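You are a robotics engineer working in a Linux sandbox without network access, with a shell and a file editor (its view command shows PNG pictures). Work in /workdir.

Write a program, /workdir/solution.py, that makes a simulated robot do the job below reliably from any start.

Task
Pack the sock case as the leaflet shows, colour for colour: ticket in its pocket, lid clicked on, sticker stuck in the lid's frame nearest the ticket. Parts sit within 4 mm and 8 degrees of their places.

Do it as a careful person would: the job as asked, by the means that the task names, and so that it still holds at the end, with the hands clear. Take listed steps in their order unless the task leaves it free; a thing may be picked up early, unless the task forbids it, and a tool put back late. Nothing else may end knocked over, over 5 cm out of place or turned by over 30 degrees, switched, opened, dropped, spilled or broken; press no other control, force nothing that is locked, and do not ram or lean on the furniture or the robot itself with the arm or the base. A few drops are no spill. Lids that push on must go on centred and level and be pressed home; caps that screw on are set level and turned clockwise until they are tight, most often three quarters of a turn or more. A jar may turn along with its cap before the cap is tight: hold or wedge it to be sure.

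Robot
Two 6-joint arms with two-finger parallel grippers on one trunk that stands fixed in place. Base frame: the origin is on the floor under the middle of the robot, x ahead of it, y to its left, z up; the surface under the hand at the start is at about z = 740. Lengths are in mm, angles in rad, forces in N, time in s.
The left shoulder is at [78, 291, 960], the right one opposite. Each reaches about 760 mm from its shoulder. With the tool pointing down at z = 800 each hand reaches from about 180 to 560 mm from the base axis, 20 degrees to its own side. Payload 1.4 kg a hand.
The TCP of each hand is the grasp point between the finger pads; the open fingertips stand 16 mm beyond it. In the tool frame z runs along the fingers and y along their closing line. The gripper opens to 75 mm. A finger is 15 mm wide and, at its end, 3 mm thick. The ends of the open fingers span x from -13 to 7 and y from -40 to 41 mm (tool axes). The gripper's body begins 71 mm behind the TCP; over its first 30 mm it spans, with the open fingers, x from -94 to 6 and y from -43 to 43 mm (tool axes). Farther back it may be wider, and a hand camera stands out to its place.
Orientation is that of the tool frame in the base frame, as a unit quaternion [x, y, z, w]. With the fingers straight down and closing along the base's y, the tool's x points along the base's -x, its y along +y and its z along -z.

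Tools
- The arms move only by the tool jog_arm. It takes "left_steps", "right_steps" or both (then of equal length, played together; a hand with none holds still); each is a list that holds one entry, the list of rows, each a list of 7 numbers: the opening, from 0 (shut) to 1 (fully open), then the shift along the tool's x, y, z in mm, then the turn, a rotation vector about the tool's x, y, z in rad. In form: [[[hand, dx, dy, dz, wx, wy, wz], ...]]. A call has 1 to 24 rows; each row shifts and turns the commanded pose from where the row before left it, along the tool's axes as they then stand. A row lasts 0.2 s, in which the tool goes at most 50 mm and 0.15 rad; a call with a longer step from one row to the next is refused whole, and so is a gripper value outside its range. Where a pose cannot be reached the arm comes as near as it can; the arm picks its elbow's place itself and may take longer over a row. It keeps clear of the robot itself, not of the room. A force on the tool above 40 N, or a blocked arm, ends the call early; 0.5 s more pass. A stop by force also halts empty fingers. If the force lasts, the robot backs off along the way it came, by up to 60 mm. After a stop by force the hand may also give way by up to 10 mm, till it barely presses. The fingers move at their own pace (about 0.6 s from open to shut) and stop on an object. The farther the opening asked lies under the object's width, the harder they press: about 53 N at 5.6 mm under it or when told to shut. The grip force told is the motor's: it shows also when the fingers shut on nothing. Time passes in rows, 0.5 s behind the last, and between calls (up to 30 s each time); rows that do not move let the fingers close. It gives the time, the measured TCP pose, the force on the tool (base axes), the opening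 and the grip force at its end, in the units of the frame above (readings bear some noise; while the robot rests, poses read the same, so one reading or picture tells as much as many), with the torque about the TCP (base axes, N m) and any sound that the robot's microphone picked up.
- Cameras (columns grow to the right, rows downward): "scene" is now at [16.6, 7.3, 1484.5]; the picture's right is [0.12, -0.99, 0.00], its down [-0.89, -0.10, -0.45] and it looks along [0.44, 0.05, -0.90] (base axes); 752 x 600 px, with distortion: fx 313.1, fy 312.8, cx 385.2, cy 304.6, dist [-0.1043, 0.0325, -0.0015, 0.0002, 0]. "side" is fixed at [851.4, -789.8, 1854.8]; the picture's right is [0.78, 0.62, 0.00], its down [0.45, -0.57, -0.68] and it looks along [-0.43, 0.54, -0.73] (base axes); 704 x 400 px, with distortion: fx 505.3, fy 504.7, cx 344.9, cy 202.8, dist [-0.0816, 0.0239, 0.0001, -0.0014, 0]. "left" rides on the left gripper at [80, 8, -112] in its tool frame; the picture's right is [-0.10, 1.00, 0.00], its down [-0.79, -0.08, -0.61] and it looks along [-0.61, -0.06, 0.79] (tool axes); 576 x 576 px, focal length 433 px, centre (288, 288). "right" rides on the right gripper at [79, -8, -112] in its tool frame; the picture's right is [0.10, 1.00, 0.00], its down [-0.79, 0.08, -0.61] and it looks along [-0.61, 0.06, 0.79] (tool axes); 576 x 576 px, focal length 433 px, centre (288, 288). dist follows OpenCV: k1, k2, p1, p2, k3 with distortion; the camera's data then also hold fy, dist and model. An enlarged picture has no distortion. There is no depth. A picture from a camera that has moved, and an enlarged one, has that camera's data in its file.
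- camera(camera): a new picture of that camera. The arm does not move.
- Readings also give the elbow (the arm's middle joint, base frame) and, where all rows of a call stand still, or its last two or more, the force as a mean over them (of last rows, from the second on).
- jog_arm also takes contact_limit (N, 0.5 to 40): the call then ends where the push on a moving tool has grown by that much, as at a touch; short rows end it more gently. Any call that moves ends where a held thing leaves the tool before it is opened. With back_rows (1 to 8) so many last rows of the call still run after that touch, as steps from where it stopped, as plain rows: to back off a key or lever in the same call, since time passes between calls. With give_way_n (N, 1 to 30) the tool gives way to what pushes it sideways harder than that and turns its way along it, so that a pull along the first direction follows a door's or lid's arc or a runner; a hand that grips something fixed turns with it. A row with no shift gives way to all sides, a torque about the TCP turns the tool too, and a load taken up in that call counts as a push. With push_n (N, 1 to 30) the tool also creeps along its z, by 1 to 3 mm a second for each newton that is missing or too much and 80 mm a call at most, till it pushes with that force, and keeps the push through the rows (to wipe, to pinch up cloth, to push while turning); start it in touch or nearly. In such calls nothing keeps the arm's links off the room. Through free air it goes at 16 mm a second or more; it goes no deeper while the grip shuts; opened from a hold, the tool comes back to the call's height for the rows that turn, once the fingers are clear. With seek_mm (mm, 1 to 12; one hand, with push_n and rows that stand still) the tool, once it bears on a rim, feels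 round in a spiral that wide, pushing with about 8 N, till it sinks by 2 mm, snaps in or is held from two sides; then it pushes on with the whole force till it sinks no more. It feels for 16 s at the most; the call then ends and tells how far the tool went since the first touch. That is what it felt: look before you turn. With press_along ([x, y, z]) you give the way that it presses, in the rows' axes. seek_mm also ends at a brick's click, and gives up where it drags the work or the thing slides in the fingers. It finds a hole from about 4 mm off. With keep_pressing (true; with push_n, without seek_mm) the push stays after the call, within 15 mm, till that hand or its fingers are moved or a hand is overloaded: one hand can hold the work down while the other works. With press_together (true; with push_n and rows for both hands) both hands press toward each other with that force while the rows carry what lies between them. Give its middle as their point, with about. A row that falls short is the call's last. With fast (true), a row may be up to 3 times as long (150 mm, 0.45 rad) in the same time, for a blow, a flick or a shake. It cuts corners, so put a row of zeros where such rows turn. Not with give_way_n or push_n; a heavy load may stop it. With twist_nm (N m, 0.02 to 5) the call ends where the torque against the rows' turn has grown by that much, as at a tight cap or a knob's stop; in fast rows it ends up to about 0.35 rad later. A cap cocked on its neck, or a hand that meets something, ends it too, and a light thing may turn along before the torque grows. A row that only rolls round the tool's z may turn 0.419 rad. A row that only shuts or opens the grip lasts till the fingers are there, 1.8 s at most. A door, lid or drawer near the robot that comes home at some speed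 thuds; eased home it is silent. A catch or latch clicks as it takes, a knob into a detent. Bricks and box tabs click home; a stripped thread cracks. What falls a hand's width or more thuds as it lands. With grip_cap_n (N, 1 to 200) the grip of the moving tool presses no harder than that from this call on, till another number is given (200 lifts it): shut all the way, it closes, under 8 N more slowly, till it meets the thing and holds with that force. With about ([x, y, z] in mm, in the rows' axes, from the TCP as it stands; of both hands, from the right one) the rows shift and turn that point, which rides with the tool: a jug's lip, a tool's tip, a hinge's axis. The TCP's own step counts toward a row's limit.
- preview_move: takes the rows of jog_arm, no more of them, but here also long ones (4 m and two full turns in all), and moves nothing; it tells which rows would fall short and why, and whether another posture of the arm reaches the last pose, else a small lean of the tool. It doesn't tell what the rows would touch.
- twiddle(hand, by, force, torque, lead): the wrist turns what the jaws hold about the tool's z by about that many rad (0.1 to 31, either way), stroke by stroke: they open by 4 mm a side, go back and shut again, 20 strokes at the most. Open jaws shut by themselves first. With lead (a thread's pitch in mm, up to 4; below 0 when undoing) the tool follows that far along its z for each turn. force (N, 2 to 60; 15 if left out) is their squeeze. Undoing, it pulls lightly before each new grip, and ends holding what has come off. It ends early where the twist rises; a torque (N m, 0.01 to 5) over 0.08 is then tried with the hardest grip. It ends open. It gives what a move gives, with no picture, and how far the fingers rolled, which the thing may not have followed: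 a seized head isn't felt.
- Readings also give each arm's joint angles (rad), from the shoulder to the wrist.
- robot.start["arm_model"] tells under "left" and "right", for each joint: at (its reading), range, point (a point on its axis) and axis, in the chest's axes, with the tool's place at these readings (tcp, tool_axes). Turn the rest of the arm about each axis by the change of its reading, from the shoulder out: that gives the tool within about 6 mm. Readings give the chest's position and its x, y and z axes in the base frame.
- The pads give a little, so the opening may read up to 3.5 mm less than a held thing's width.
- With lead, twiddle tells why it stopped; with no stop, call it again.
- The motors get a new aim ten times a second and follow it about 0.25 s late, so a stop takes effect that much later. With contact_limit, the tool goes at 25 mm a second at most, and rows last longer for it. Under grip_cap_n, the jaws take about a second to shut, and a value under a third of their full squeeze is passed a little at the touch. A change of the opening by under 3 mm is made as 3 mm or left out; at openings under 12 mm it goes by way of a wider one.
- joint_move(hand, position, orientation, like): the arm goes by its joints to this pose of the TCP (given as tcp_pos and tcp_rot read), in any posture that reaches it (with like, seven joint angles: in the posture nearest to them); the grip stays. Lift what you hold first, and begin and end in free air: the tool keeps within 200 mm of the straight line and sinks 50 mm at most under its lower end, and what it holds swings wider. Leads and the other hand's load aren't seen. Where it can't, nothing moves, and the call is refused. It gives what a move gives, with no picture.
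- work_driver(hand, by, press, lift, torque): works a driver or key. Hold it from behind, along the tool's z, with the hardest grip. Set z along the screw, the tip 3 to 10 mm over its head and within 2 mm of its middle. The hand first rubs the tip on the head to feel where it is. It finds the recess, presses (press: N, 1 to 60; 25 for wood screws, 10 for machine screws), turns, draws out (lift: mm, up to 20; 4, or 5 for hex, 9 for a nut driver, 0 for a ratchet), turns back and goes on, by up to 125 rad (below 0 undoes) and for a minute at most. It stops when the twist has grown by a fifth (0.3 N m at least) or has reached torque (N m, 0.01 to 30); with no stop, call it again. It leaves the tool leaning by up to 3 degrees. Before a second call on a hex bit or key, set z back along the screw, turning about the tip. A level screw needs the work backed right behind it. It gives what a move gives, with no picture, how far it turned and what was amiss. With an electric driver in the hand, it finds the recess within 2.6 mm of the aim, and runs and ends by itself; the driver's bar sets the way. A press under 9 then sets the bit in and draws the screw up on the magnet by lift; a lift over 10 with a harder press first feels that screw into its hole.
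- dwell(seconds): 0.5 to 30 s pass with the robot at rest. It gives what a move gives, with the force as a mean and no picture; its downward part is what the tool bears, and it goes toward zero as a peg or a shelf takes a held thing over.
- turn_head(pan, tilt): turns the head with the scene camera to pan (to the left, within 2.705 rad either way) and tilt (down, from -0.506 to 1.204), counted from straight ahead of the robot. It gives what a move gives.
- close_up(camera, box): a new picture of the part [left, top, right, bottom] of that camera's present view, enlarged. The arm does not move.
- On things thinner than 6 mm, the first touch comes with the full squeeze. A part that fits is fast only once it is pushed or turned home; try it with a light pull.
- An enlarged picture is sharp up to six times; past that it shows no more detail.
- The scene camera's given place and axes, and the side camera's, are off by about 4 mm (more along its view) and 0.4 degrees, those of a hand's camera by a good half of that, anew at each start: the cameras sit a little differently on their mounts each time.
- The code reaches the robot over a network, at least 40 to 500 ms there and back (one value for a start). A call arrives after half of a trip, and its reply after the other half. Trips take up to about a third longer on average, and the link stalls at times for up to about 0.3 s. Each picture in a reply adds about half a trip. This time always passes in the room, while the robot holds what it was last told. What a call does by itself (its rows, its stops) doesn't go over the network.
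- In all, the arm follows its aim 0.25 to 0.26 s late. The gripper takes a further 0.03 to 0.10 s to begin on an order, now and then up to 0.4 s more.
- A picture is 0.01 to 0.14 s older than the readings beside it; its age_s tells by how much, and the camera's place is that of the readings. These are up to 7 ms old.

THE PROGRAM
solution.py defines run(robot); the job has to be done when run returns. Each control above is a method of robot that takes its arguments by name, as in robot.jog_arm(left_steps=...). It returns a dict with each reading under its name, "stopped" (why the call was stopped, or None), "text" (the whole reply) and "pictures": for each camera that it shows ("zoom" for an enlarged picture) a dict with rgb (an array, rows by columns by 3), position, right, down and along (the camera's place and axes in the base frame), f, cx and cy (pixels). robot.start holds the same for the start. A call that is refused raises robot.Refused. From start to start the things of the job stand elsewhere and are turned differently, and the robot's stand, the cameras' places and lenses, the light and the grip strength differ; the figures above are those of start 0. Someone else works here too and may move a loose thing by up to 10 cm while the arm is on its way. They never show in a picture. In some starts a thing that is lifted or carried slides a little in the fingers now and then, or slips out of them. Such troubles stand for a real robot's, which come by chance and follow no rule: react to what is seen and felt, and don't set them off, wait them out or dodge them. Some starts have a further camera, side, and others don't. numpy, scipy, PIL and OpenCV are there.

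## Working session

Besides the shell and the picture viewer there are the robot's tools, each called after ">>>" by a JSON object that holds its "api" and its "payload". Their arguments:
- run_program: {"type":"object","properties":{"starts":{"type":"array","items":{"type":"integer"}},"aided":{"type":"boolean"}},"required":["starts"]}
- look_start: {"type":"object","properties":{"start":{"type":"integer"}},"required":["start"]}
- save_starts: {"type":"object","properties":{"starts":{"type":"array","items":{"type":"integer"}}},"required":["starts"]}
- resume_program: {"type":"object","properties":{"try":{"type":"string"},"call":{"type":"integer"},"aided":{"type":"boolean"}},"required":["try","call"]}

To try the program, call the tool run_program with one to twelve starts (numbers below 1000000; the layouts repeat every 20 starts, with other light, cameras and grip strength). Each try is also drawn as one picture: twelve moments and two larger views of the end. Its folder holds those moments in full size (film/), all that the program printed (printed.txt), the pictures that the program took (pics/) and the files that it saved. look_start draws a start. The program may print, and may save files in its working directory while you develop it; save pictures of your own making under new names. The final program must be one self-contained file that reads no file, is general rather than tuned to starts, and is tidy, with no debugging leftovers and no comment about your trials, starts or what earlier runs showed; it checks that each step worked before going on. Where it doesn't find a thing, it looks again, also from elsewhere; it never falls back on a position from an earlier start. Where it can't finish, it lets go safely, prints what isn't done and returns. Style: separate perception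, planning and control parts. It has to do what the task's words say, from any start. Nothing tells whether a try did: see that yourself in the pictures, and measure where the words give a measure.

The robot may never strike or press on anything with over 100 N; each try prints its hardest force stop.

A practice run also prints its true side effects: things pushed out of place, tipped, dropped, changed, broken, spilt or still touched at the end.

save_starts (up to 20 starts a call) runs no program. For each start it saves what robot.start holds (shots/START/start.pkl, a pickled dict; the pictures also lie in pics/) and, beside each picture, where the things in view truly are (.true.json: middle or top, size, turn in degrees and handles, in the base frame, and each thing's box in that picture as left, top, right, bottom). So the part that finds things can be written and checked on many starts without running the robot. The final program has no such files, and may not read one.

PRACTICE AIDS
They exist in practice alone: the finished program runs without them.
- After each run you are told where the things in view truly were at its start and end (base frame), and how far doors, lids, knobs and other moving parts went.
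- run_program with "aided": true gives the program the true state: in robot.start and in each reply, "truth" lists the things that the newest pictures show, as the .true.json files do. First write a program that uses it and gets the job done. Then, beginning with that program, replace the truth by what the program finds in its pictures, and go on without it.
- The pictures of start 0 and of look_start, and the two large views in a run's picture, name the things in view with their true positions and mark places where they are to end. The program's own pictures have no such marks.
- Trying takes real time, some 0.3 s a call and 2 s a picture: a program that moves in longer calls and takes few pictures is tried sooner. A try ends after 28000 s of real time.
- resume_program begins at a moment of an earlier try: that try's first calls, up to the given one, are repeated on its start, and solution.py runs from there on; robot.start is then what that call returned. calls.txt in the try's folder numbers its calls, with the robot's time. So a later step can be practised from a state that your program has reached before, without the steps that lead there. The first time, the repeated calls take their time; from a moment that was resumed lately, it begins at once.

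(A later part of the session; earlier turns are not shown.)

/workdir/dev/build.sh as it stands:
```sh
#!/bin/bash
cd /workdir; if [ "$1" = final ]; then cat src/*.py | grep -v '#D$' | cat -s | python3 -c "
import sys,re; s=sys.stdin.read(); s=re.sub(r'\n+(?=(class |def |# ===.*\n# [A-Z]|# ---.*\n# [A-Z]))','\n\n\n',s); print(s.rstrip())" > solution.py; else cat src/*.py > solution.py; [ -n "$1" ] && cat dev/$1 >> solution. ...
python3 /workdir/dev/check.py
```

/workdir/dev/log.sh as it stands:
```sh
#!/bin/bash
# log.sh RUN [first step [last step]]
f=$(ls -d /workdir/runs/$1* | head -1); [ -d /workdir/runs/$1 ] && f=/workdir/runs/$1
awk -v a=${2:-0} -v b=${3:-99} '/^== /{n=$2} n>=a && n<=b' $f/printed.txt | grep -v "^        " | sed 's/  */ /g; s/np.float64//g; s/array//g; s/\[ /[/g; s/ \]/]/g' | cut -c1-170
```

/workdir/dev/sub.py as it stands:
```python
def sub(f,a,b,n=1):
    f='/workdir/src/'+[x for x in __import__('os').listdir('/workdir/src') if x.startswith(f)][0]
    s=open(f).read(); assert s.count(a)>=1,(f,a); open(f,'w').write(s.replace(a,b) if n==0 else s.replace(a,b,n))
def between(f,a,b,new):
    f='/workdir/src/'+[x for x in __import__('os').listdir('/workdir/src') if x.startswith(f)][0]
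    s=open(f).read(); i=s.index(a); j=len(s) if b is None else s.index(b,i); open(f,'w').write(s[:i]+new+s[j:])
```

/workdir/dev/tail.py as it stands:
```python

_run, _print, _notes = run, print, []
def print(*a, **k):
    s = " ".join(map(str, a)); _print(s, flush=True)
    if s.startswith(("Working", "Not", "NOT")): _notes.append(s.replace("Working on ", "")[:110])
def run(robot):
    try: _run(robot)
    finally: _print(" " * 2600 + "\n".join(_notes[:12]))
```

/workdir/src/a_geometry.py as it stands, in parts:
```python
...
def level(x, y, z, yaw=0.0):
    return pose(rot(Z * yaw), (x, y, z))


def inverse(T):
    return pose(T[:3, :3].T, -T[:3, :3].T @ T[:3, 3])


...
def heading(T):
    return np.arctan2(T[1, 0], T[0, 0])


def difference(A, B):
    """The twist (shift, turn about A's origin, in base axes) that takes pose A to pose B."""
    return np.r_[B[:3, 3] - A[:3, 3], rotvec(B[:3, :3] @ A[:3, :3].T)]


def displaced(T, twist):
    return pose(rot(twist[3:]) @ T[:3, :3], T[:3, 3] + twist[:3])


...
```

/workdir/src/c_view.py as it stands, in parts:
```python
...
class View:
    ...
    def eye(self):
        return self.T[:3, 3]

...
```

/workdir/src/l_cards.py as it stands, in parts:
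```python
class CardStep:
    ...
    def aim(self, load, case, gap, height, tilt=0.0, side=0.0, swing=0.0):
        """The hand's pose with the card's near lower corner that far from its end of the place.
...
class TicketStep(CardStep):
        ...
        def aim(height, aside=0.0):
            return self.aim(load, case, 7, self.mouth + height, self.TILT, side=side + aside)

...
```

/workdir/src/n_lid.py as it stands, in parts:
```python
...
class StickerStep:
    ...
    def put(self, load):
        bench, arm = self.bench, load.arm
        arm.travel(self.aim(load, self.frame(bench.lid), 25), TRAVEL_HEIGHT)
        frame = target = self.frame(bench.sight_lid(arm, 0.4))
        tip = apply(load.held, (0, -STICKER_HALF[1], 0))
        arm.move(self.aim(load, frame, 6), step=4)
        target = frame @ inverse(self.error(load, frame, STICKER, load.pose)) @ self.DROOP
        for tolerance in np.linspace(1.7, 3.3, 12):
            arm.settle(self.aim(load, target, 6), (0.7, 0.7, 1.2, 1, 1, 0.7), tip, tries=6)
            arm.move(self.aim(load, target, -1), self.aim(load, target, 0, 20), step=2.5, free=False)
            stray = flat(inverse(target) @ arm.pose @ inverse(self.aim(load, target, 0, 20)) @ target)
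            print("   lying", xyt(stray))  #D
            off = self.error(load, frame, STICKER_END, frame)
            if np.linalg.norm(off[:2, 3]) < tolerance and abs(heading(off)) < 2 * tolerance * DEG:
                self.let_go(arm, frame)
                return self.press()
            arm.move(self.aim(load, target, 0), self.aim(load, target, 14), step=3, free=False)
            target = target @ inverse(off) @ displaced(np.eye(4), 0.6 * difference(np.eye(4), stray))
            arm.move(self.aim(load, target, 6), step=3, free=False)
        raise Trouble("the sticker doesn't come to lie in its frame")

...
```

```bash
cd /workdir; cat > /tmp/e.py <<'EOF'
import sys; sys.path.insert(0,'/workdir/dev')
from sub import *
sub('n_', "stray = flat(inverse(target) @ arm.pose @ inverse(self.aim(load, target, 0, 20)) @ target)", "stray = inverse(target) @ arm.pose @ inverse(self.aim(load, target, 0, 20)) @ target")
sub('n_', "displaced(np.eye(4), 0.6 * difference(np.eye(4), stray))", "level(*0.6 * stray[:2, 3], 0, 0.6 * heading(stray))")
EOF
python3 /tmp/e.py; dev/build.sh; python3 dev/check.py 1; dev/log.sh 043_start116 20 20 | cut -c1-140 | grep -v "settle\|press " | head -70; dev/log.sh 043_start117 1 2 | cut -c1-120 | grep -v settle | head -70
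```

```text
unused []
== 20 the lid clicked on 1303.6
 find case [457.3 -2.3 749. 0. 0. -0.1] 0.82
 find lid [466.5 -312.3 749. 0. 0. 0.2] 1.0
 lid [9.7 -310. 0. 0. 0. 0.3]
 plan lid right 1.0 pitch 20
 lean 0.0
 sight lid 0.89 167 [-1.2 1.7 0.4 -0.2 0.4 0.3]
 gap 15.7 [0.5 -0.5 -0.4 0.5 0. 0.1]
 ! stopped in row 8 (right hand): the held thing left the tool; the commanded pose is now the measured one
Working on the lid clicked on: the right arm was stopped: stopped in row 8 (right hand): the held thing left the tool; the commanded pose is
 find case [457.3 -2.3 749. 0. 0. -0.1] 0.83
 find lid [469. -314.2 749. 0. 0. -0.2] 1.0
 lid [12.2 -311.9 0. 0. 0. -0.1]
 plan lid right 1.0 pitch 20
 lean 0.0
 sight lid 0.9 169 [-1.1 2. 0.4 -0.1 0.4 0.3]
 gap 15.7 [-0.4 -1.3 0.3 0.3 0. 0.1]
 held 1.0 171 [-0.3 -1.8 0.9 -0.3 0.4 0.1] | 1.0 171 [-0.3 -1.8 0.9 -0.3 0.4 0.1]
 sight case 0.67 33 [-1.1 1.5 1.1 0.3 0. 0.2]
 head 0.58 [-0.6 -1.7 0.9 0. -0. 0.]
 lid at [-4.9 -4.8 14.9 2.8 -3.7 -0.] [1.5 -1.7 0.2]
 lid at [-0.6 -1.4 8.5 1.2 -2.9 -0.6] [-6.6 -6.7 1.4]
 lid at [2. 0. 2.5 -0.1 0.3 -0.1] [7.6 1.7 1.6]
 ! heard: snap
 snap True [-4.6 -2.7 -2.7]
 find case [457.4 -2. 749. 0. 0. -0.1] 0.62
 find case [457.4 -2.1 749. 0. 0. -0.1] 0.62
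 find case [457.4 -2. 749. 0. 0. -0.1] 0.61
 find case [457.4 -2.1 749. 0. 0. -0.1] 0.63
 find lid [458.9 -2.3 789.2 0. 0. -0.3] 0.95
 lid [1.5 -0.2 40.2 0. 0. -0.2]
== 1 the long divider in its place 196.9
 find case [408.7 38.6 749. 0. 0. -0.1] 0.99
 find rack [274.1 -258.5 749. 0. 0. -0.2] 0.81
 plan long divider right 1.0 pitch 5
 sight rack 0.55 189 [-5.7 0.3 1.6 0.7 0.7 0.]
 racked 0.7 74 [-0.1 0.7 0.1 -0.1 -0.4 -0.]
 gap 1.1 [0.5 1. -0.4 -0.4 -0.1 0.1]
 held 1.0 61 [-0.7 1.3 0.2 0.1 0.8 0.1] | 1.0 61 [-0.6 1. 0.5 -0. 0.8 0.1]
 sight case 0.89 141 [-0.2 0.5 -0.5 0.1 0.2 0.]
 at [0.4 4.1 41.5] [5.7 -0. 0.1] [-0.6 -0.3 2.6]
 at [-1. 1.2 39.2] [6.3 0.4 0.2] [5.4 5. -0.2]
 at [-0.6 0.6 39.4] [1.1 -0.2 -0.] [-7. -3.7 -0.1]
 at [-1.4 0.3 39.4] [0.4 0.1 0.1] [-5.9 -3.9 -0.1]
 pivot 1.0 10 -0.2
 sight case 0.88 112 [-0.1 -0.4 -0.1 -0.1 0.2 -0.1]
 at [-0.2 1.6 38.4] [0.6 -0.1 0.2] [-5.9 -3.9 -0.1]
 at [-0.2 1.6 38.4] [0.6 -0.1 0.2] [-5.9 -3.9 -0.1]
 pivot 1.0 10 -0.1
 sight case 0.91 106 [1.2 -0.7 -0.1 -0. 0. -0.3]
 at [0.6 1.5 24.4] [0.2 0. 0.4] [-0.4 0.9 3.3]
 at [-1.8 1. 0.7] [0.1 0.3 0.2] [-0.6 -1.5 4.8]
 find case [408.8 38.4 749. 0. 0. -0.1] 0.99
 rim 0.01
 rim 0.01
 seated 0.83 [1.1 -0.8 -0.1 0. 0. -0.3] 1.8 [109]
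== 2 the long divider in its place 282.2
 find case [408.9 38.5 749. 0. 0. -0.1] 0.99
 find rack [274.5 -258.5 749. 0. 0. -0.4] 0.84
 plan long divider right 1.0 pitch 5
 sight rack 0.6 168 [-5.9 0.1 0.6 0.4 0.3 0.]
 racked 0.68 73 [0.1 -1. -0.1 0.1 -0.1 -0.]
 gap 1.1 [0.3 0.2 0.4 0. -0. 0.1]
 held 1.0 62 [-0.6 1.3 0.1 -0. 0.6 0.1] | 1.0 62 [-0.6 0.9 0.3 -0.4 0.6 0.1]
 sight case 0.91 156 [-0.9 1. -0.9 0.1 0.2 0.1]
 at [-0.8 4. 39.4] [5.5 0.3 -0.1] [-2.5 -0.8 1.4]
 at [2.2 0.2 40.9] [6.2 -0.6 -0.1] [4.1 5.4 -1.]
 at [1.8 0.8 41.8] [1.2 -0.2 -0.3] [-5.6 -4.2 -0.5]
 at [2.2 1.6 43.] [0.8 0.1 -0.4] [-5.4 -6. 1.8]
 at [2.1 2.7 42.5] [0.8 -0.1 -0.4] [0. -2.1 5.7]
 pivot 1.0 10 0.0
 sight case 0.96 149 [-1. 1. -1.2 -0.1 0.2 0.2]
 at [2.8 3.2 42.1] [1. -0.1 -0.4] [0. -2.1 5.7]
 pivot 1.0 10 -0.0
 sight case 0.92 156 [0.8 0.3 -0.6 0.2 0.1 -0.1]
 at [-0. 8.6 43.3] [5.6 0.1 -0.2] [2. -0.7 1.6]
 at [-0.9 1.3 42.6] [7.1 0.2 0.2] [5. 6.1 -0.7]
 at [0.1 1.3 41.5] [1.3 -0.5 -0.] [-4.3 -4. 0.5]
 at [0.4 1.5 42.4] [0.8 -0.3 0.1] [-6.1 -4.9 2.1]
 at [1.2 2. 43.] [0.5 -0. 0.1] [-5.3 -5.9 2.9]
 pivot 1.0 10 -0.0
 sight case 0.94 144 [-0.6 0.1 -1. -0.1 0.2 0.]
 at [3.1 2.2 42.7] [0.7 -0.2 -0.] [-5.3 -5.9 2.9]
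 pivot 1.0 10 0.0
 sight case 0.9 151 [0.4 -0.1 -0. 0.1 0.1 -0.]
 at [0.3 11. 37.6] [5.4 -0.2 -0.1] [1.1 -1.1 1.8]
 at [2.2 5.3 38.2] [7.5 -0.3 0.4] [5.3 6.9 0.3]
 at [3.4 4.6 39.4] [2. -0.7 0.4] [-3.6 -3. 0.]
 at [3.9 5.2 41.7] [1.4 -0.3 0.3] [-5.5 -5.8 1.4]
 at [2.1 4.6 40.2] [0.9 -0.2 -0.1] [-2.2 -3. 5.2]
 pivot 1.0 10 0.2
 sight case 0.96 152 [-1.4 -0.2 -1.3 -0.2 0.2 0.1]
 at [4.7 5.1 40.8] [1.2 -0.4 -0.2] [-2.2 -3. 5.2]
 pivot 1.0 10 0.2
 sight case 0.94 156 [0.5 0. 0.3 0.2 0.1 -0.]
Working on the long divider in its place: the long divider doesn't go down
 find case [409. 38.4 749. 0. 0. -0.1] 0.98
 held 1.0 62 [-0.6 1.8 0.4 0.1 0.6 0.1] | 1.0 62 [-0.6 1.5 1.3 0.2 0.6 0.1]
 sight case 0.92 160 [-0.8 0.7 -0.7 0. 0.2 0.1]
 at [0.4 5. 40.3] [5.7 -0.3 -0.1] [-0.2 0.4 2.2]
 at [0.4 1.3 41.6] [6.7 -0.3 0.2] [4.5 5.3 -0.4]
```

```bash
cd /workdir; cat dev/build.sh; dev/build.sh final; wc solution.py; awk 'length>120{print FILENAME": "FNR": "length}' solution.py; grep -n "print(\|#D\|dump\|ONLY\|truth\|open(" solution.py; grep -v '#D$' src/b_kinematics.py; grep -v '#D$' src/c_view.py
```

```text
#!/bin/bash
cd /workdir; if [ "$1" = final ]; then cat src/*.py | grep -v '#D$' | cat -s | python3 -c "
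import sys,re; s=sys.stdin.read(); s=re.sub(r'\n+(?=(class |def |# ===.*\n# [A-Z]|# ---.*\n# [A-Z]))','\n\n\n',s); print(s.rstrip())" > solution.py; else cat src/*.py > solution.py; [ -n "$1" ] && cat dev/$1 >> solution.py; cat dev/tail.py >> solution.py; fi; python3 -m py_compile solution.py
python3 /workdir/dev/check.py
  2675  15265 126483 solution.py
solution.py: 716: 121
solution.py: 1140: 123
2657:            print(f"Working on {step.name}: {trouble}")
2664:        print(f"Clearing the hands: {trouble}")
2673:            print("Not done:", "; ".join(step.name for step in steps[index:]))
2675:    print("The case is packed.")
class Kinematics:
    """Closed-form model of an arm, in the right arm's sense of joint angles; it takes arrays too."""

    SHOULDER, UPPER, WRIST = 20.0, 264.2, 74.1
    FOREARM = np.array([-60.2, 0.0, 244.9])
    HAND = np.array([44.1, 0.0, 166.4])
    BEND = np.arctan2(-FOREARM[0], FOREARM[2])

    def __init__(self, model):
        self.base = np.array([60.0, np.sign(model["point"][0][1]) * 300.0, 960.0])
        self.limits = np.array(model["range"])[[0, 1, 3, 4, 5, 6]] - np.c_[[0, 0, 0, 0, 1, 0]] * np.pi / 2
        if self.base[1] > 0:
            self.limits[[0, 4, 5]] = -self.limits[[0, 4, 5], ::-1]
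        self.limits[2, 0] = self.BEND + 0.27

    def links(self, q):
        offsets = (self.base, X * self.SHOULDER, Z * self.UPPER, self.FOREARM, Z * self.WRIST, 0 * Z)
        planes = ((0, 1), (2, 0), (2, 0), (2, 0), (1, 2), (0, 1))
        T, frames = np.eye(4), []
        for offset, (i, j), angle in zip(offsets, planes, np.moveaxis(q, -1, 0)):
            step = np.tile(pose(p=offset), angle.shape + (1, 1))
            step[..., i, i] = step[..., j, j] = np.cos(angle)
            step[..., j, i], step[..., i, j] = np.sin(angle), -np.sin(angle)
            T = T @ step
            frames.append(T)
        return frames

    def forward(self, q):
        return self.links(q)[-1] @ pose(p=self.HAND)

    def jacobian(self, q, point=(0, 0, 0)):
        """Twist of the tool, about a point of the tool, for each joint."""
        frames = self.links(q)
        at = frames[-1] @ np.r_[self.HAND + point, 1]
        axes = np.stack([T[..., :3, k] for T, k in zip(frames, (2, 1, 1, 1, 0, 2))], -1)
        levers = np.stack([at[..., :3] - T[..., :3, 3] for T in frames], -1)
        return np.concatenate([np.cross(axes, levers, axis=-2), axes], -2)

    def solve(self, T):
        """Joint angles for a pose; out of reach the elbow lies straight."""
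        R = T[..., :3, :3]
        wrist = T[..., :3, 3] - R @ self.HAND - self.base
        swing = np.arctan2(wrist[..., 1], wrist[..., 0])
        c, s = np.cos(swing)[..., None], np.sin(swing)[..., None]
        outward, sideways = c * R[..., 0, :] + s * R[..., 1, :], c * R[..., 1, :] - s * R[..., 0, :]
        lean = np.arctan2(outward[..., 2], R[..., 2, 2]) % (2 * np.pi)
        r = np.hypot(wrist[..., 0], wrist[..., 1]) - self.SHOULDER - self.WRIST * np.sin(lean)
        h = wrist[..., 2] - self.WRIST * np.cos(lean)
        a, b = self.UPPER, np.linalg.norm(self.FOREARM)
        fold = np.arccos(np.clip((r * r + h * h - a * a - b * b) / (2 * a * b), -1, 1))
        shoulder = np.arctan2(r, h) - np.arctan2(b * np.sin(fold), a + b * np.cos(fold))
        elbow = fold + self.BEND
        return np.stack([swing, shoulder, elbow, lean - shoulder - elbow,
                         np.arcsin(np.clip(-sideways[..., 2], -1, 1)),
                         np.arctan2(sideways[..., 0], sideways[..., 1])], -1)

    def readings(self, q):
        """Joint angles as the robot gives them."""
        q = q * ((-1, 1, 1, 1, -1, -1) if self.base[1] > 0 else 1)
        return [*q[:2].tolist(), 0.0, *(q[2:] + (0, 0, np.pi / 2, 0)).tolist()]

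    def spare_reach(self, q):
        """How much farther the wrist can go from the shoulder."""
        length = self.UPPER + np.linalg.norm(self.FOREARM)
        return length * (np.cos((self.limits[2, 0] - self.BEND) / 2) - np.cos((q[..., 2] - self.BEND) / 2))

    def room(self, q):
        """The least distance of any joint from its limits."""
        return np.minimum(q - self.limits[:, 0], self.limits[:, 1] - q).min(-1)


# =============================================================================================
# Perception: pictures and edge fitting
# =============================================================================================


class View:
    """A picture with its camera's pose and its white; the mask marks what is known to be covered."""

    def __init__(self, picture, white=None):
        self.rgb, self.white = np.asarray(picture["rgb"]), white
        axes = np.array([picture["right"], picture["down"], picture["along"]], float).T
        self.reported = pose(orthonormal(axes), picture["position"])
        self.T = self.reported
        self.f = np.array([picture["f"], picture.get("fy", picture["f"])], float)
        self.centre = np.array([picture["cx"], picture["cy"]], float)
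        self.k = np.array(picture.get("dist", np.zeros(5)), float)
        self.size = np.array(self.rgb.shape[1::-1])
        self.mask = np.zeros(self.rgb.shape[:2], np.uint8)
        self._maps = {}

    @property
    def eye(self):
        return self.T[:3, 3]

    def project(self, points):
        local = (np.asarray(points) - self.eye) @ self.T[:3, :3]
        n = local[..., :2] / np.maximum(local[..., 2:], 1.0)
        if self.k.any():
            r2 = np.minimum((n * n).sum(-1, keepdims=True), 3.0)
            n = n * (1 + self.k[0] * r2 + self.k[1] * r2 * r2)
        return n * self.f + self.centre

    def shows(self, uv, margin=3):
        inside = ((uv > margin) & (uv < self.size - margin)).all(-1)
        pixel = np.clip(uv, 0, self.size - 1).astype(int)
        return inside & (self.mask[pixel[..., 1], pixel[..., 0]] == 0)

    def cover(self, points, grow=5):
        """Masks the convex body that these points span."""
        hull = cv2.convexHull(np.clip(self.project(points), -2e4, 2e4).astype(np.int32))
        cv2.fillConvexPoly(self.mask, hull, 1)
        cv2.polylines(self.mask, [hull], True, 1, max(1, 2 * grow))

    def feature(self, kind):
        if kind not in self._maps:
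            self._maps[kind] = kind(cv2.GaussianBlur(self.rgb.astype(np.float32), (0, 0), 0.6))
        return self._maps[kind]

    def sample(self, image, points):
        return read_pixels(image, self.project(points))


def read_pixels(image, uv):
    grid = (uv - 0.5).astype(np.float32).reshape(-1, uv.shape[-2], 2)
    values = cv2.remap(image, grid, None, cv2.INTER_LINEAR, borderMode=cv2.BORDER_REPLICATE)
    return values.reshape(uv.shape[:-1] + image.shape[2:])


def whiteness(rgb):
    return np.log(rgb.min(-1) + 8)


def paper(rgb):
    """Whiteness as a share of the picture's whitest, without the thin dark lines of print."""
    return ndimage.grey_closing(rgb.min(-1), 9) / np.percentile(rgb.min(-1), 99.5)


def brightness(rgb):
    return np.log(rgb.mean(-1) + 8)


def warmth(rgb):
    return np.log((rgb[..., 0] + 15) / (rgb[..., 2] + 15))


def tan(rgb):
    return np.log(rgb[..., 0] + 8) + 0.5 * warmth(rgb)


def blueness(rgb):
    return -warmth(rgb)


def edge(a, b, falling, step=4.0, trim=0.0):
    """Samples (point, direction, way in which the feature falls) along a straight edge."""
    a, b = np.asarray(a, float), np.asarray(b, float)
    length = np.linalg.norm(b - a)
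    count = max(2, int((length - 2 * trim) / step) + 1)
    along = np.linspace(trim, length - trim, count)[:, None]
    direction = (b - a) / length
    return np.hstack([a + along * direction, np.tile(np.r_[direction, falling], (count, 1))])


def project_edges(view, edges, T):
    """Base points, pixels and pixel normals (toward the falling side) of edge samples."""
    points = apply(T, edges[:, :3])
    uv = view.project(points)
    tangent = view.project(points + edges[:, 3:6] @ T[:3, :3].T) - uv
    falling = view.project(points + edges[:, 6:9] @ T[:3, :3].T) - uv
    normal = np.c_[-tangent[:, 1], tangent[:, 0]]
    normal /= np.linalg.norm(normal, axis=1, keepdims=True) + 1e-9
    return points, uv, normal * np.where((normal * falling).sum(1) < 0, -1, 1)[:, None]


def edge_offsets(image, uv, normal, reach, contrast):
    """How far along each normal the nearest clear fall of the image lies (NaN for none)."""
    steps = np.arange(-reach - 2, reach + 2.5)
    across = uv[:, None] + steps[None, :, None] * normal[:, None]
    tangent = normal[:, None, ::-1] * [-1, 1]
    profile = sum(read_pixels(image, across + k * tangent) for k in (-2, 0, 2)) / 3
    fall = profile[:, :-2] - profile[:, 2:]
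    middle, steps = fall[:, 1:-1], steps[2:-2]
    peak = (middle >= fall[:, :-2]) & (middle > fall[:, 2:]) & (middle > contrast)
    score = np.where(peak, np.sqrt(np.abs(middle)) * (1 - 0.6 * (steps / reach) ** 2), 0)
    best, row = score.argmax(1), np.arange(len(uv))
    a, b, c = fall[row, best], fall[row, best + 1], fall[row, best + 2]
    offset = steps[best] + 0.5 * (a - c) / np.minimum(a - 2 * b + c, -1e-6)
    return np.where(score.max(1) > 0, offset, np.nan)


class Shape:
    """A thing's visible edges as a function of the eye's place in the thing's frame."""

    def __init__(self, edges, feature, contrast=0.05):
        self.edges, self.feature, self.contrast = edges, feature, contrast

    def seen_from(self, view, T):
        return self.edges(apply(inverse(T), view.eye))


class Fit:
    """A fitted pose and its twist covariance, with how many of the edges in view agree."""

    def __init__(self, T, cov, count, total, surprise):
        self.T, self.cov, self.count = T, cov, count
        self.share = count / max(total, 1)
        self.score = count - (total - count) / 2 - surprise


def refine(views, shape, T0, root, x=None, reaches=(8, 5, 3, 2, 2), noise=1.0):
    """Fits the pose displaced(T0, root @ x), x standard normal, to the edges in the views."""
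    x = np.zeros(root.shape[1]) if x is None else x.copy()
    for reach in reaches:
        T = displaced(T0, root @ x)
        rows, offsets = [], []
        for view in views:
            points, uv, normal = project_edges(view, shape.seen_from(view, T), T)
            shown = view.shows(uv)
            if not shown.any():
                continue
            points, uv, normal = points[shown], uv[shown], normal[shown]
            slope = np.stack([((view.project(points + 0.1 * axis) - uv) * normal).sum(1) * 10
                              for axis in np.eye(3)], 1)
            rows.append(np.hstack([slope, np.cross(points - T[:3, 3], slope)]) @ root)
            offsets.append(edge_offsets(view.feature(shape.feature), uv, normal, reach,
                                        shape.contrast))
        if not rows:
            return Fit(T, root @ root.T, 0, 0, np.inf)
        offsets = np.concatenate(offsets)
        found = np.isfinite(offsets)
        J, r = np.vstack(rows)[found], offsets[found]
        step = np.zeros_like(x)
        for scale in np.geomspace(reach, max(0.5, reach / 6), 6):
            weight = 1 / (1 + ((r - J @ step) / scale) ** 2) ** 2 / noise ** 2
            information = J.T @ (J * weight[:, None]) + np.eye(len(x))
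            step = np.linalg.solve(information, J.T @ (weight * r) - x)
        x += step
    count = int((np.abs(r - J @ step) < 1).sum())
    cov = root @ np.linalg.solve(information, root.T)
    return Fit(displaced(T0, root @ x), cov, count, len(offsets), x @ x)


def edge_distances(view, shape, bins=12):
    """For each direction of fall, every pixel's distance from an edge that falls that way."""
    key = (shape.feature, shape.contrast)
    if key not in view._maps:
        image = view.feature(shape.feature)
        dx, dy = (cv2.Sobel(image, cv2.CV_32F, *order) / 4 for order in ((1, 0), (0, 1)))
        gain = 200 / shape.contrast
        ridge = cv2.Canny(*(np.clip(d * gain, -3e4, 3e4).astype(np.int16) for d in (dx, dy)),
                          300, 500, L2gradient=True) > 0
        way = np.arctan2(-dy, -dx)
        view._maps[key] = np.stack([cv2.distanceTransform(
            (~(ridge & (np.cos(way - 2 * np.pi * k / bins) > np.cos(1.5 * np.pi / bins)))
             ).astype(np.uint8), cv2.DIST_L2, 3) for k in range(bins)])
    return view._maps[key]


def search(view, shape, T0, root, draws=6000, keep=4, first=14.0):
    """Annealed random search for the x (as in refine) whose edges lie nearest the picture's."""
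    rng = np.random.default_rng(0)
    distances = edge_distances(view, shape)
    edges = shape.seen_from(view, T0)
    edges = edges[np.linspace(0, len(edges) - 1, min(len(edges), 110)).astype(int)]
    points, uv, normal = project_edges(view, edges, T0)
    ways = edges[:, 3:6] @ T0[:3, :3].T
    tangent = view.project(points + ways) - uv
    ways *= np.sign(tangent[:, 0] * normal[:, 1] - tangent[:, 1] * normal[:, 0])[:, None]

    def cost(xs, limit):
        twists = xs @ root.T
        turns = Rotation.from_rotvec(twists[:, 3:]).as_matrix().transpose(0, 2, 1)
        moved = (points - T0[:3, 3]) @ turns + (T0[:3, 3] + twists[:, None, :3])
        at = view.project(moved)
        way = view.project(moved + ways @ turns) - at
        angle = np.arctan2(way[..., 0], -way[..., 1]) / (2 * np.pi) * len(distances)
        pixel = np.clip(at, 0, view.size - 1).astype(int)
        gap = distances[np.round(angle).astype(int) % len(distances), pixel[..., 1], pixel[..., 0]]
        miss = np.where(view.shows(at), np.minimum(gap / limit, 1), 0.6)
        return miss.mean(1) + 0.002 * (xs * xs).sum(1)

    xs = rng.normal(size=(draws, root.shape[1]))
    slope = np.stack([(view.project(apply(displaced(T0, 0.01 * column), edges[:, :3])) - uv)
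                      .ravel() * 100 for column in root.T], 1) / np.sqrt(len(edges))
    stiffness = slope.T @ slope
    for limit in np.geomspace(first, 3, 6):
        order = np.argsort(np.concatenate([cost(xs[k:k + 2000], limit) for k in range(0, len(xs), 2000)]))
        seeds = distinct(xs[order[:600]], stiffness, limit / 2, 40)
        cov = np.linalg.inv(stiffness / (limit / 3) ** 2 + 4 * np.eye(len(stiffness)))
        noise = rng.normal(size=(len(seeds), 50, len(cov))) @ np.linalg.cholesky(cov).T
        noise[:, 0] = 0
        xs = (seeds[:, None] + noise).reshape(-1, len(cov))
    return distinct(xs[np.argsort(cost(xs, 3))[:600]], stiffness, 4, keep)


def distinct(xs, metric, apart, count):
    """The first few of xs that lie more than apart from each other."""
    chosen = []
    while len(xs) and len(chosen) < count:
        chosen.append(xs[0])
        gap = xs - xs[0]
        xs = xs[((gap @ metric) * gap).sum(1) > apart ** 2]
    return np.array(chosen)


def locate(view, shape, T0, root, **options):
    """Searches for a shape round a pose and returns the best refined fit."""
    fits = [refine([view], shape, T0, root, x, reaches=(6, 4, 3, 2, 2))
            for x in search(view, shape, T0, root, **options)]
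    return max(fits, key=lambda fit: fit.score)


def locate_leaning(view, shape, T0):
    """Searches for a shape that may be tipped and off the ground, with its top about where T0 shows it."""
    top = apply(T0, Z * shape.seen_from(view, T0)[:, 2].max())
    root = combined(spread(6, 6, 0, 8, 7, 7), np.c_[np.r_[30 * unit(top - view.eye), 0, 0, 0]])
    return locate(view, shape, T0, carry(T0[:3, 3] - top) @ root, draws=20000, keep=6, first=18)


def spread(x=0.0, y=0.0, z=0.0, roll=0.0, pitch=0.0, yaw=0.0, axes=None):
    """Square root of a twist covariance, from deviations in mm and degrees along some axes."""
    sigma = np.array([x, y, z, roll * DEG, pitch * DEG, yaw * DEG])
    root = np.diag(sigma)[:, sigma > 0]
    return root if axes is None else np.kron(np.eye(2), axes[:3, :3]) @ root


def sighted(view, T, root, point, seen, noise=0.6):
    """A pose and the root of its covariance, once a point of it is known to lie on the ray to seen."""
    across = skew(unit(seen - view.eye)) / noise
    slope = across @ carry(point - T[:3, 3])[:3] @ root
    cov = np.linalg.inv(slope.T @ slope + np.eye(root.shape[1]))
    return displaced(T, root @ cov @ slope.T @ across @ (seen - point)), root @ np.linalg.cholesky(cov)


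def combined(*roots):
    """Square root of the sum of some covariances."""
    u, sigma, _ = np.linalg.svd(np.hstack(roots), full_matrices=False)
    return u * sigma
```

```bash
cd /workdir; grep -v '#D$' src/d_shapes.py | sed -n '110,$p'; grep -v '#D$' src/e_rolls.py; grep -v '#D$' src/f_calibration.py
```

```text
def card_on_rim(view, T):
    """Whether something brown crosses the case's white rim, which runs along the x of this pose."""
    points = apply(T, lattice(np.arange(-30, 30, 0.5), (-0.7, 0.7), (0,)))
    warm = view.sample(view.feature(warmth), points).reshape(-1, 2).min(1)
    return warm.max() - np.percentile(warm, 10) > 0.13


def rack_shape(cards):
    """The rack with these dividers in it."""
    slots = [card.slot for card in cards]
    grooves = [edge((card.slot + x, -RACK_HALF[1], RACK_TOP), (card.slot + x, RACK_HALF[1], RACK_TOP),
                    -X * x, 8, 4) for card in LONG_DIVIDERS + SHORT_DIVIDERS for x in (-1.2, 1.2)]

    def edges(eye):
        parts = [moved_edges(card.racked_edges(apply(inverse(card.in_rack), eye)), card.in_rack)
                 for card in cards]
        base = np.vstack([box_outline(eye, (-RACK_HALF[0], -RACK_HALF[1], 0), (*RACK_HALF, RACK_TOP))] + grooves)
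        clear = (base[:, 0] > max(slots, default=-np.inf) + 28) | (base[:, 0] < min(slots, default=0) - 28)
        return np.vstack(parts + [base[clear]])

    return Shape(edges, tan, 0.04)


LID_HALF, LID_TOP, LID_SEAT = (92.3, 121.3), 39.5, FLANGE_TOP
FRAME_X, FRAME_HALF, FRAME_LINE = 52.0, (27.2, 42.2), 0.8
HANDLE_HALF, HANDLE_HEIGHT = (6.0, 44.5), 19.5


def lid_edges(eye):
    edges = []
    for x, axis, sign, falling in itertools.product((-FRAME_X, FRAME_X), (0, 1), (1, -1), (1, -1)):
        line = side_edge(axis, sign, np.add(FRAME_HALF, falling * FRAME_LINE), LID_TOP, falling, 4)
        edges.append(moved_edges(line, shift(x)))
    return np.vstack(edges)


def handle_edges(eye):
    return box_outline(eye, (-HANDLE_HALF[0], -HANDLE_HALF[1], LID_TOP),
                       (*HANDLE_HALF, LID_TOP + HANDLE_HEIGHT - 1), trim=3)


LID = Shape(lid_edges, blueness, 0.03)
HANDLE = Shape(handle_edges, blueness, 0.06)

STICKER_HALF, BLOCK_HALF, BLOCK_TOP = (22.0, 35.0), (28.8, 44.4), 50.0
STICKER_ON_BLOCK = shift(-17, 37.5, BLOCK_TOP + 0.5)
STICKER_EDGES = np.vstack([side_edge(axis, sign, STICKER_HALF, 0, 1, 2, 2.5)
                           for axis, sign in itertools.product((0, 1), (1, -1))])
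STICKER = Shape(lambda eye: STICKER_EDGES, whiteness, 0.1)
STICKER_END = Shape(lambda eye: STICKER_EDGES[STICKER_EDGES[:, 1] < -10], paper, 0.12)
STUCK_STICKER = Shape(STICKER.edges, paper, 0.12)
BLOCK = Shape(lambda eye: box_outline(eye, (-BLOCK_HALF[0], -BLOCK_HALF[1], 0),
                                      (*BLOCK_HALF, BLOCK_TOP - 0.5), trim=4), warmth, 0.1)


def finger_corners(gap, sign):
    """One finger's outline in the tool frame: the pad's far side, then the back from the tip."""
    corners = np.array([(-32.3, 0, -20), (-16.4, 0, 4), (-5.4, 0, 16), (5.8, 0, 16),
                        (5.8, 2.7, 16), (5.8, 7.2, -10), (6.7, 16.3, -35)])
    return (corners + Y * (gap / 2 + 0.75)) * [1, sign, 1]


def finger_shape(gap):
    edges = []
    for sign in (1, -1):
        corners = finger_corners(gap, sign)
        ways = (sign * Y, sign * Y, sign * Y, -Z, -sign * Y, -sign * Y)
        edges += [edge(a, b, way, 2.5, 0.8) for a, b, way in zip(corners, corners[1:], ways)]
    return Shape(lambda eye: np.vstack(edges), brightness, 0.08)


def cover_gripper(view, hand, gap):
    """Masks the fingers and the gripper's body in the picture of the hand at this pose."""
    for sign in (1, -1):
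        corners = finger_corners(gap, sign)
        root = [(-70, sign * gap / 2, -70), (8, sign * (gap / 2 + 36), -70)]
        view.cover(apply(hand, np.vstack([corners[:-1], root[0], corners[-2] - 50 * Z])), 7)
        view.cover(apply(hand, np.vstack([corners[-2:], root])), 7)
    view.cover(apply(hand, [(x, y, z) for x, z in ((14, -66), (-60, -95)) for y in (-90, 90)]))


# ---------------------------------------------------------------------------------------------
# Rolls. A roll's frame lies in its middle; seen from its top, its groove winds out to the left.
# ---------------------------------------------------------------------------------------------

ROLL_RADIUS, ROLL_HALF = 23.5, 33.0
GROOVE_PITCH, GROOVE_START, GROOVE_TOP = 5.55, 6.4, 32.5
FLAP_ANGLE, BEVEL, BAND_HALF = 1.38, (1.3, 2.5), 6.5
HUES = {"blue": (-0.27, -0.08, 0.34), "red": (0.54, -0.29, -0.24), "teal": (-0.49, 0.23, 0.26),
        "yellow": (0.40, 0.22, -0.62), "grey": (0.0, 0.0, 0.0)}
BAND_HUE = (0.09, 0.03, -0.12)


class Roll:
    """A standing roll; upside down, its groove winds in the sense -1."""

    def __init__(self, colour, T, sense):
        self.colour, self.T, self.sense = colour, T, sense


def lying(middle, yaw):
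    """The pose of a roll on its side, its top toward the yaw."""
    return level(*middle, yaw) @ turn(Y * np.pi / 2)


def roll_outline(T, radius=ROLL_RADIUS, half=ROLL_HALF):
    angles = np.linspace(0, 2 * np.pi, 16, endpoint=False)
    return apply(T, [(radius * np.cos(a), radius * np.sin(a), z) for a in angles for z in (-half, half)])


def ring_edges(radius, z, angles, outward, upward):
    out = np.c_[np.cos(angles), np.sin(angles), 0 * angles]
    return np.c_[out * np.reshape(radius, (-1, 1)) + Z * z, np.cross(Z, out), outward * out + upward * Z]


def cloth_radius(angles):
    return ROLL_RADIUS + 0.3 - GROOVE_PITCH * ((FLAP_ANGLE - angles) % (2 * np.pi)) / (2 * np.pi)


def roll_edges(eye):
    """The far rim of a roll's top, and on its near side the band's edges and the lower rim."""
    toward, away = np.arctan2(eye[1], eye[0]), np.hypot(eye[0], eye[1])
    half = np.arccos(min(ROLL_RADIUS / away, 1))
    steep = np.arctan2(away, eye[2] - ROLL_HALF) < np.arctan2(*BEVEL)
    inset, drop = (0, BEVEL[1]) if steep else (BEVEL[0], 0)
    near = toward + np.linspace(-0.8, 0.8, 25) * half
    far = toward + np.pi + np.linspace(-1, 1, 31) * (np.pi - half)
    side = np.abs(np.sin(far - toward)) ** 4
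    top = ring_edges(cloth_radius(far) - inset * (1 - side), 0, far, 1, 0)
    top[:, 2] = ROLL_HALF - drop * (1 - side) - BEVEL[1] * side
    return np.vstack([top, ring_edges(cloth_radius(near) - inset, drop - ROLL_HALF, near, 1, 0)]
                     + [ring_edges(ROLL_RADIUS, up * BAND_HALF, near, 0, -up) for up in (1, -1)])


def cloth_likeness(view, T):
    """A feature that is highest for the colour which the picture has on the side of a roll at T."""
    toward = apply(inverse(T), view.eye) * (1, 1, 0)
    side = lattice((-4, 0, 4), (-4, 0, 4), (16, 19, 22)) + 20 * unit(toward)
    cloth = np.median(np.log(view.sample(view.rgb, apply(T, side)) + 8.0), axis=0)

    def likeness(rgb):
        off = np.log(rgb + 8) - cloth.astype(np.float32)
        light = off.mean(-1)
        hue = cv2.GaussianBlur(off - light[..., None], (0, 0), 0.7)
        return -np.linalg.norm(hue, axis=-1) - 0.2 * np.abs(light)

    return likeness


def roll_shape(view, T, sense):
    mirror = np.array([1, sense, 1])
    return Shape(lambda eye: roll_edges(eye * mirror) * np.tile(mirror, 3), cloth_likeness(view, T), 0.04)


def hull_pixels(view, points, count):
    """Pixels spaced evenly round the outline of the convex body that these points span."""
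    hull = cv2.convexHull(view.project(points).astype(np.float32))[:, 0]
    ring = np.vstack([hull, hull[:1]])
    way = np.r_[0, np.cumsum(np.linalg.norm(np.diff(ring, axis=0), axis=1))]
    return np.stack([np.interp(np.arange(count) * way[-1] / count, way, side) for side in ring.T], 1)


def lying_pixels(view, T):
    """Pixels on the cloth of a lying roll, on its band, and round about it."""
    eye = apply(inverse(T), view.eye)
    near = np.arctan2(eye[1], eye[0]) + np.linspace(-1.15, 1.15, 9)
    cloth, band = (np.vstack([ring_edges(radius, z, near, 0, 0)[:, :3] for z in heights])
                   for radius, heights in ((20, (-30, -25, -19, -13, 13, 19, 25, 30)), (ROLL_RADIUS, (-4, -2, 0, 2, 4))))
    end = ring_edges(17, np.sign(eye[2]) * (ROLL_HALF - 1), np.arange(16) * np.pi / 8, 0, 0)[:, :3]
    around = [hull_pixels(view, roll_outline(T, *size), 40) for size in ((25, 36), (29, 39))]
    return view.project(apply(T, np.vstack([cloth, end]))), view.project(apply(T, band)), np.vstack(around)


def tint(rgb):
    """Colour on a scale of ratios, on which lightness counts for little."""
    shade = np.log(rgb + 8)
    return shade - 0.85 * shade.mean(-1, keepdims=True)


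def parting(cloth, other):
    """How cleanly two sets of colours fall apart, from 0 to 1, for each row of them."""
    start = cloth.mean(1, keepdims=True)
    way = other.mean(1, keepdims=True) - start
    way /= (np.linalg.norm(way, axis=-1, keepdims=True) + 0.02) ** 2
    low, high = (np.clip((((part - start) * way).sum(-1) - 0.2) / 0.6, 0, 1).mean(1) for part in (cloth, other))
    return high - low


def fit_lying(view, middle, yaws, reach):
    """The lying roll near a point that best parts its cloth from its band and the ground: (fit, pose)."""
    steps = np.linspace(-reach, reach, 15)
    shifts = lattice(steps, steps, (0,))
    moved = (view.project(middle + shifts) - view.project(middle))[:, None]
    fits = np.zeros((len(yaws), len(shifts)))
    for k, yaw in enumerate(yaws):
        parts = lying_pixels(view, lying(middle, yaw))
        if all(view.shows(uv).mean() > 0.5 for uv in parts):
            cloth, band, ground = (read_pixels(view.feature(tint), uv[view.shows(uv)] + moved) for uv in parts)
            fits[k] = (parting(cloth, band) + parting(cloth, ground)) / 2
    best = np.exp((fits - fits.max()) / 0.008)
    best /= best.sum()
    yaw = np.angle(best.sum(1) @ np.exp(2j * (yaws - yaws.mean()))) / 2 + yaws.mean()
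    return fits.max(), lying(middle + best.sum(0) @ shifts, yaw)


def refine_lying(view, T, reach):
    """Fits a lying roll near a pose: (fit, pose)."""
    for reach, swing in ((reach, 20), (4, 8)):
        yaws = np.arctan2(T[1, 2], T[0, 2]) + np.linspace(-swing, swing, 9) * DEG
        fit, T = fit_lying(view, T[:3, 3], yaws, reach)
    return fit, T


def blobs(image):
    """The middles of patches, about 11 pixels wide, that are brighter than what is round them."""
    filled = cv2.blur(image, (11, 11))
    amount = cv2.GaussianBlur(filled - cv2.blur(filled, (31, 31)), (0, 0), 2)
    return np.argwhere((amount == ndimage.maximum_filter(amount, 15)) & (amount > 0.12))


def find_lying(view, T, half, colour, ground):
    """Lying rolls of a colour round a pose, as (fit, pose); ground(point) is the height under them."""
    shade = np.log((cv2.GaussianBlur(view.rgb, (0, 0), 1) + 8.0) / (view.white + 8)).astype(np.float32)
    light = shade.mean(-1)
    hues, hue = shade - light[..., None], np.array(HUES.get(colour, HUES["grey"]), np.float32)
    cloth = np.clip(1.5 - np.linalg.norm(hues - hue, axis=-1) / (0.09 + 0.3 * np.linalg.norm(hue)), 0, 1)
    if colour not in HUES:
        cloth *= (light > -0.8) == (colour == "white")
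    grid, uv = plan_pixels(view, T, half, 4.0)
    patches = [grid[i, j] for power in (1, 4) for i, j in blobs(read_pixels(cloth, uv) ** power * view.shows(uv))]
    for middle in apply(T, distinct(np.array(patches), np.eye(3), 10, 40).reshape(-1, 3)):
        middle[2] = ground(middle) + ROLL_RADIUS
        fit, roll = refine_lying(view, fit_lying(view, middle, np.arange(0, 180, 12) * DEG, 28)[1], 6)
        body, band, _ = lying_pixels(view, roll)
        if (np.median(read_pixels(cloth, body)) > 0.3 and np.median(read_pixels(light, band)) > -1
                and np.linalg.norm(np.median(read_pixels(hues, band), axis=0) - BAND_HUE) < 0.13):
            yield fit, roll


def top_evidence(view, T):
    """Above zero if the groove in a lying roll's end shows that its top lies as in the pose."""
    facing = np.sign(apply(inverse(T), view.eye)[2])
    end = T @ turn(X * np.pi * (facing < 0)) @ shift(z=GROOVE_TOP)
    plain, mirrored = (max([strength for strength, _ in find_spirals(view, end, (7, 7), sense, 0.0)], default=0)
                       for sense in (1, -1))
    return facing * (plain - mirrored)


def plan_pixels(view, T, half, step):
    """A grid on the x-y plane of a pose: its points in that frame and their pixels."""
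    xs, ys = (np.arange(-h, h + step / 2, step) for h in half)
    grid = np.stack([*np.meshgrid(xs, ys, indexing="ij"), np.zeros((len(xs), len(ys)))], -1)
    return grid, view.project(apply(T, grid))


def find_spirals(view, T, half, sense=1, least=0.3, step=0.7):
    """Spirals of one sense on the x-y plane of a pose, as (strength, pose), the clearest first."""
    grid, uv = plan_pixels(view, T, np.add(half, 20), step)
    image, shown = read_pixels(view.feature(brightness), uv), view.shows(uv)
    detail = image - cv2.GaussianBlur(image, (0, 0), 2 / step)
    detail = shown * detail / np.sqrt(cv2.GaussianBlur(detail ** 2, (0, 0), 2 / step) + 0.01 ** 2)
    x, y = np.mgrid[-27:28, -27:28] * step
    r = np.hypot(x, y)
    ring = (r > 4) & (r < 18.5)
    wave = ring * np.exp(1j * (2 * np.pi * (r - GROOVE_START) / GROOVE_PITCH - sense * np.arctan2(y, x)))
    response = -fftconvolve(detail, wave[::-1, ::-1], "same") * np.sqrt(2) / ring.sum()
    strength = np.abs(response)
    peaks = np.argwhere((strength == ndimage.maximum_filter(strength, int(50 / step))) & (strength > least))
    found = []
    for i, j in peaks:
        cap = np.maximum(strength - 0.85 * strength[i, j], 0) * (np.linalg.norm(grid - grid[i, j], axis=-1) < 3)
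        middle = np.tensordot(cap, grid, 2) / cap.sum()
        found.append((strength[i, j], T @ level(*middle, -sense * np.angle(response[i, j]))))
    return sorted(found, key=lambda spiral: -spiral[0])


def stands(view, roll, strength):
    """Whether a spiral of this strength and the outline under it together show a standing roll."""
    return strength > 0.64 or strength + locate(view, roll_shape(view, roll.T, roll.sense), roll.T,
                                                spread(2, 2, 2, yaw=4), draws=1000).share / 2 > 0.64


def roll_colour(view, top):
    """The colour's name of the roll whose end lies at this pose."""
    grid, uv = plan_pixels(view, top, (46, 46), 1.0)
    radius, pixels = np.linalg.norm(grid, axis=-1), read_pixels(view.rgb, uv) + 8.0
    shade = np.log(np.percentile(pixels[radius < 17], 65, axis=0) / (view.white + 8))
    name = min(HUES, key=lambda name: np.linalg.norm(shade - shade.mean() - HUES[name]))
    if name != "grey":
        return name
    around = np.log(np.median(pixels[(radius > 34) & (radius < 46)]) / (view.white.mean() + 8))
    return "white" if shade.mean() - around / 2 > -0.45 else "black"


def case_white(view, case):
    """The colour that the case's rim has in the picture."""
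    half = np.add(CASE_INNER, CASE_OUTER) / 2
    rim = np.vstack([side_edge(axis, sign, half, CASE_RIM, 1)[:, :3]
                     for axis, sign in itertools.product((0, 1), (1, -1))])
    uv = view.project(apply(case, rim))
    return np.percentile(read_pixels(view.rgb, uv)[view.shows(uv)], 70, axis=0)


class Calibration:
    """Where a hand truly is at given joint readings, learnt from its camera's views of the case."""

    OFFSETS = np.array([1.0, 1.5, 1.5, 3.0, 3.0, 3.0]) * DEG
    SAG = np.array([0.6, 0.6, 0.6, 0.6]) * DEG
    STAND = np.array([5.0, 5.0, 3.0, 0.3 * DEG, 0.3 * DEG, 0.3 * DEG])
    MOUNT = np.array([0.4, 0.4, 0.4, 0.3 * DEG, 0.3 * DEG, 0.3 * DEG])
    SCATTER = np.array([0.6, 0.6, 0.6, 0.2 * DEG, 0.2 * DEG, 0.2 * DEG])
    SIGMA = np.r_[OFFSETS, SAG, STAND, MOUNT]

    def __init__(self, kinematics):
        self.kinematics = kinematics
        self.x = np.zeros(len(self.SIGMA))
        self.root = np.eye(len(self.SIGMA))
        self.seen = []

    @property
    def offsets(self):
        return self.x[:6] * self.OFFSETS

    def hand(self, q, x=None):
        offsets, sag, stand, mount = np.split((self.x if x is None else x) * self.SIGMA, (6, 10, 16))
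        levers = -self.kinematics.jacobian(q, (-44, 0, -100))[..., 2, :] / (1, 400, 300, 140, 70, 1)
        T = self.kinematics.forward(q + offsets + np.r_[0, sag, 0] * levers)
        base = pose(p=self.kinematics.base)
        return displaced(base, stand) @ inverse(base) @ T @ pose(rot(mount[3:]), mount[:3])

    def joints(self, T):
        """The joint readings at which the hand is truly at T."""
        aim = self.kinematics.solve(T)
        q = aim - self.offsets
        for _ in range(3):
            q = q + aim - self.kinematics.solve(self.hand(q))
        return q

    def doubt(self, q):
        """Square root of the covariance of the hand's twist."""
        T = self.hand(q)
        slope = np.stack([difference(T, self.hand(q, self.x + 0.01 * column)) * 100
                          for column in self.root.T], 1)
        return np.linalg.cholesky(slope @ slope.T + np.diag(self.SCATTER ** 2))

    def learn(self, q, T, cov):
        self.seen.append((q, T, np.linalg.inv(np.linalg.cholesky(cov + np.diag(self.SCATTER ** 2)))))
        result = least_squares(lambda x: np.concatenate(
            [x] + [weight @ difference(T, self.hand(q, x)) for q, T, weight in self.seen]), self.x)
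        self.x = result.x
        self.root = np.linalg.cholesky(np.linalg.inv(result.jac.T @ result.jac))


def corrected_eye(view, seen):
    """The pose that puts the scene camera's case level on the mat, and the correction for it."""
    ray = seen[:3, 3] - view.eye
    case = level(*(view.eye + ray * (MAT - view.eye[2]) / ray[2]), heading(seen))
    return case, case @ inverse(seen)
```

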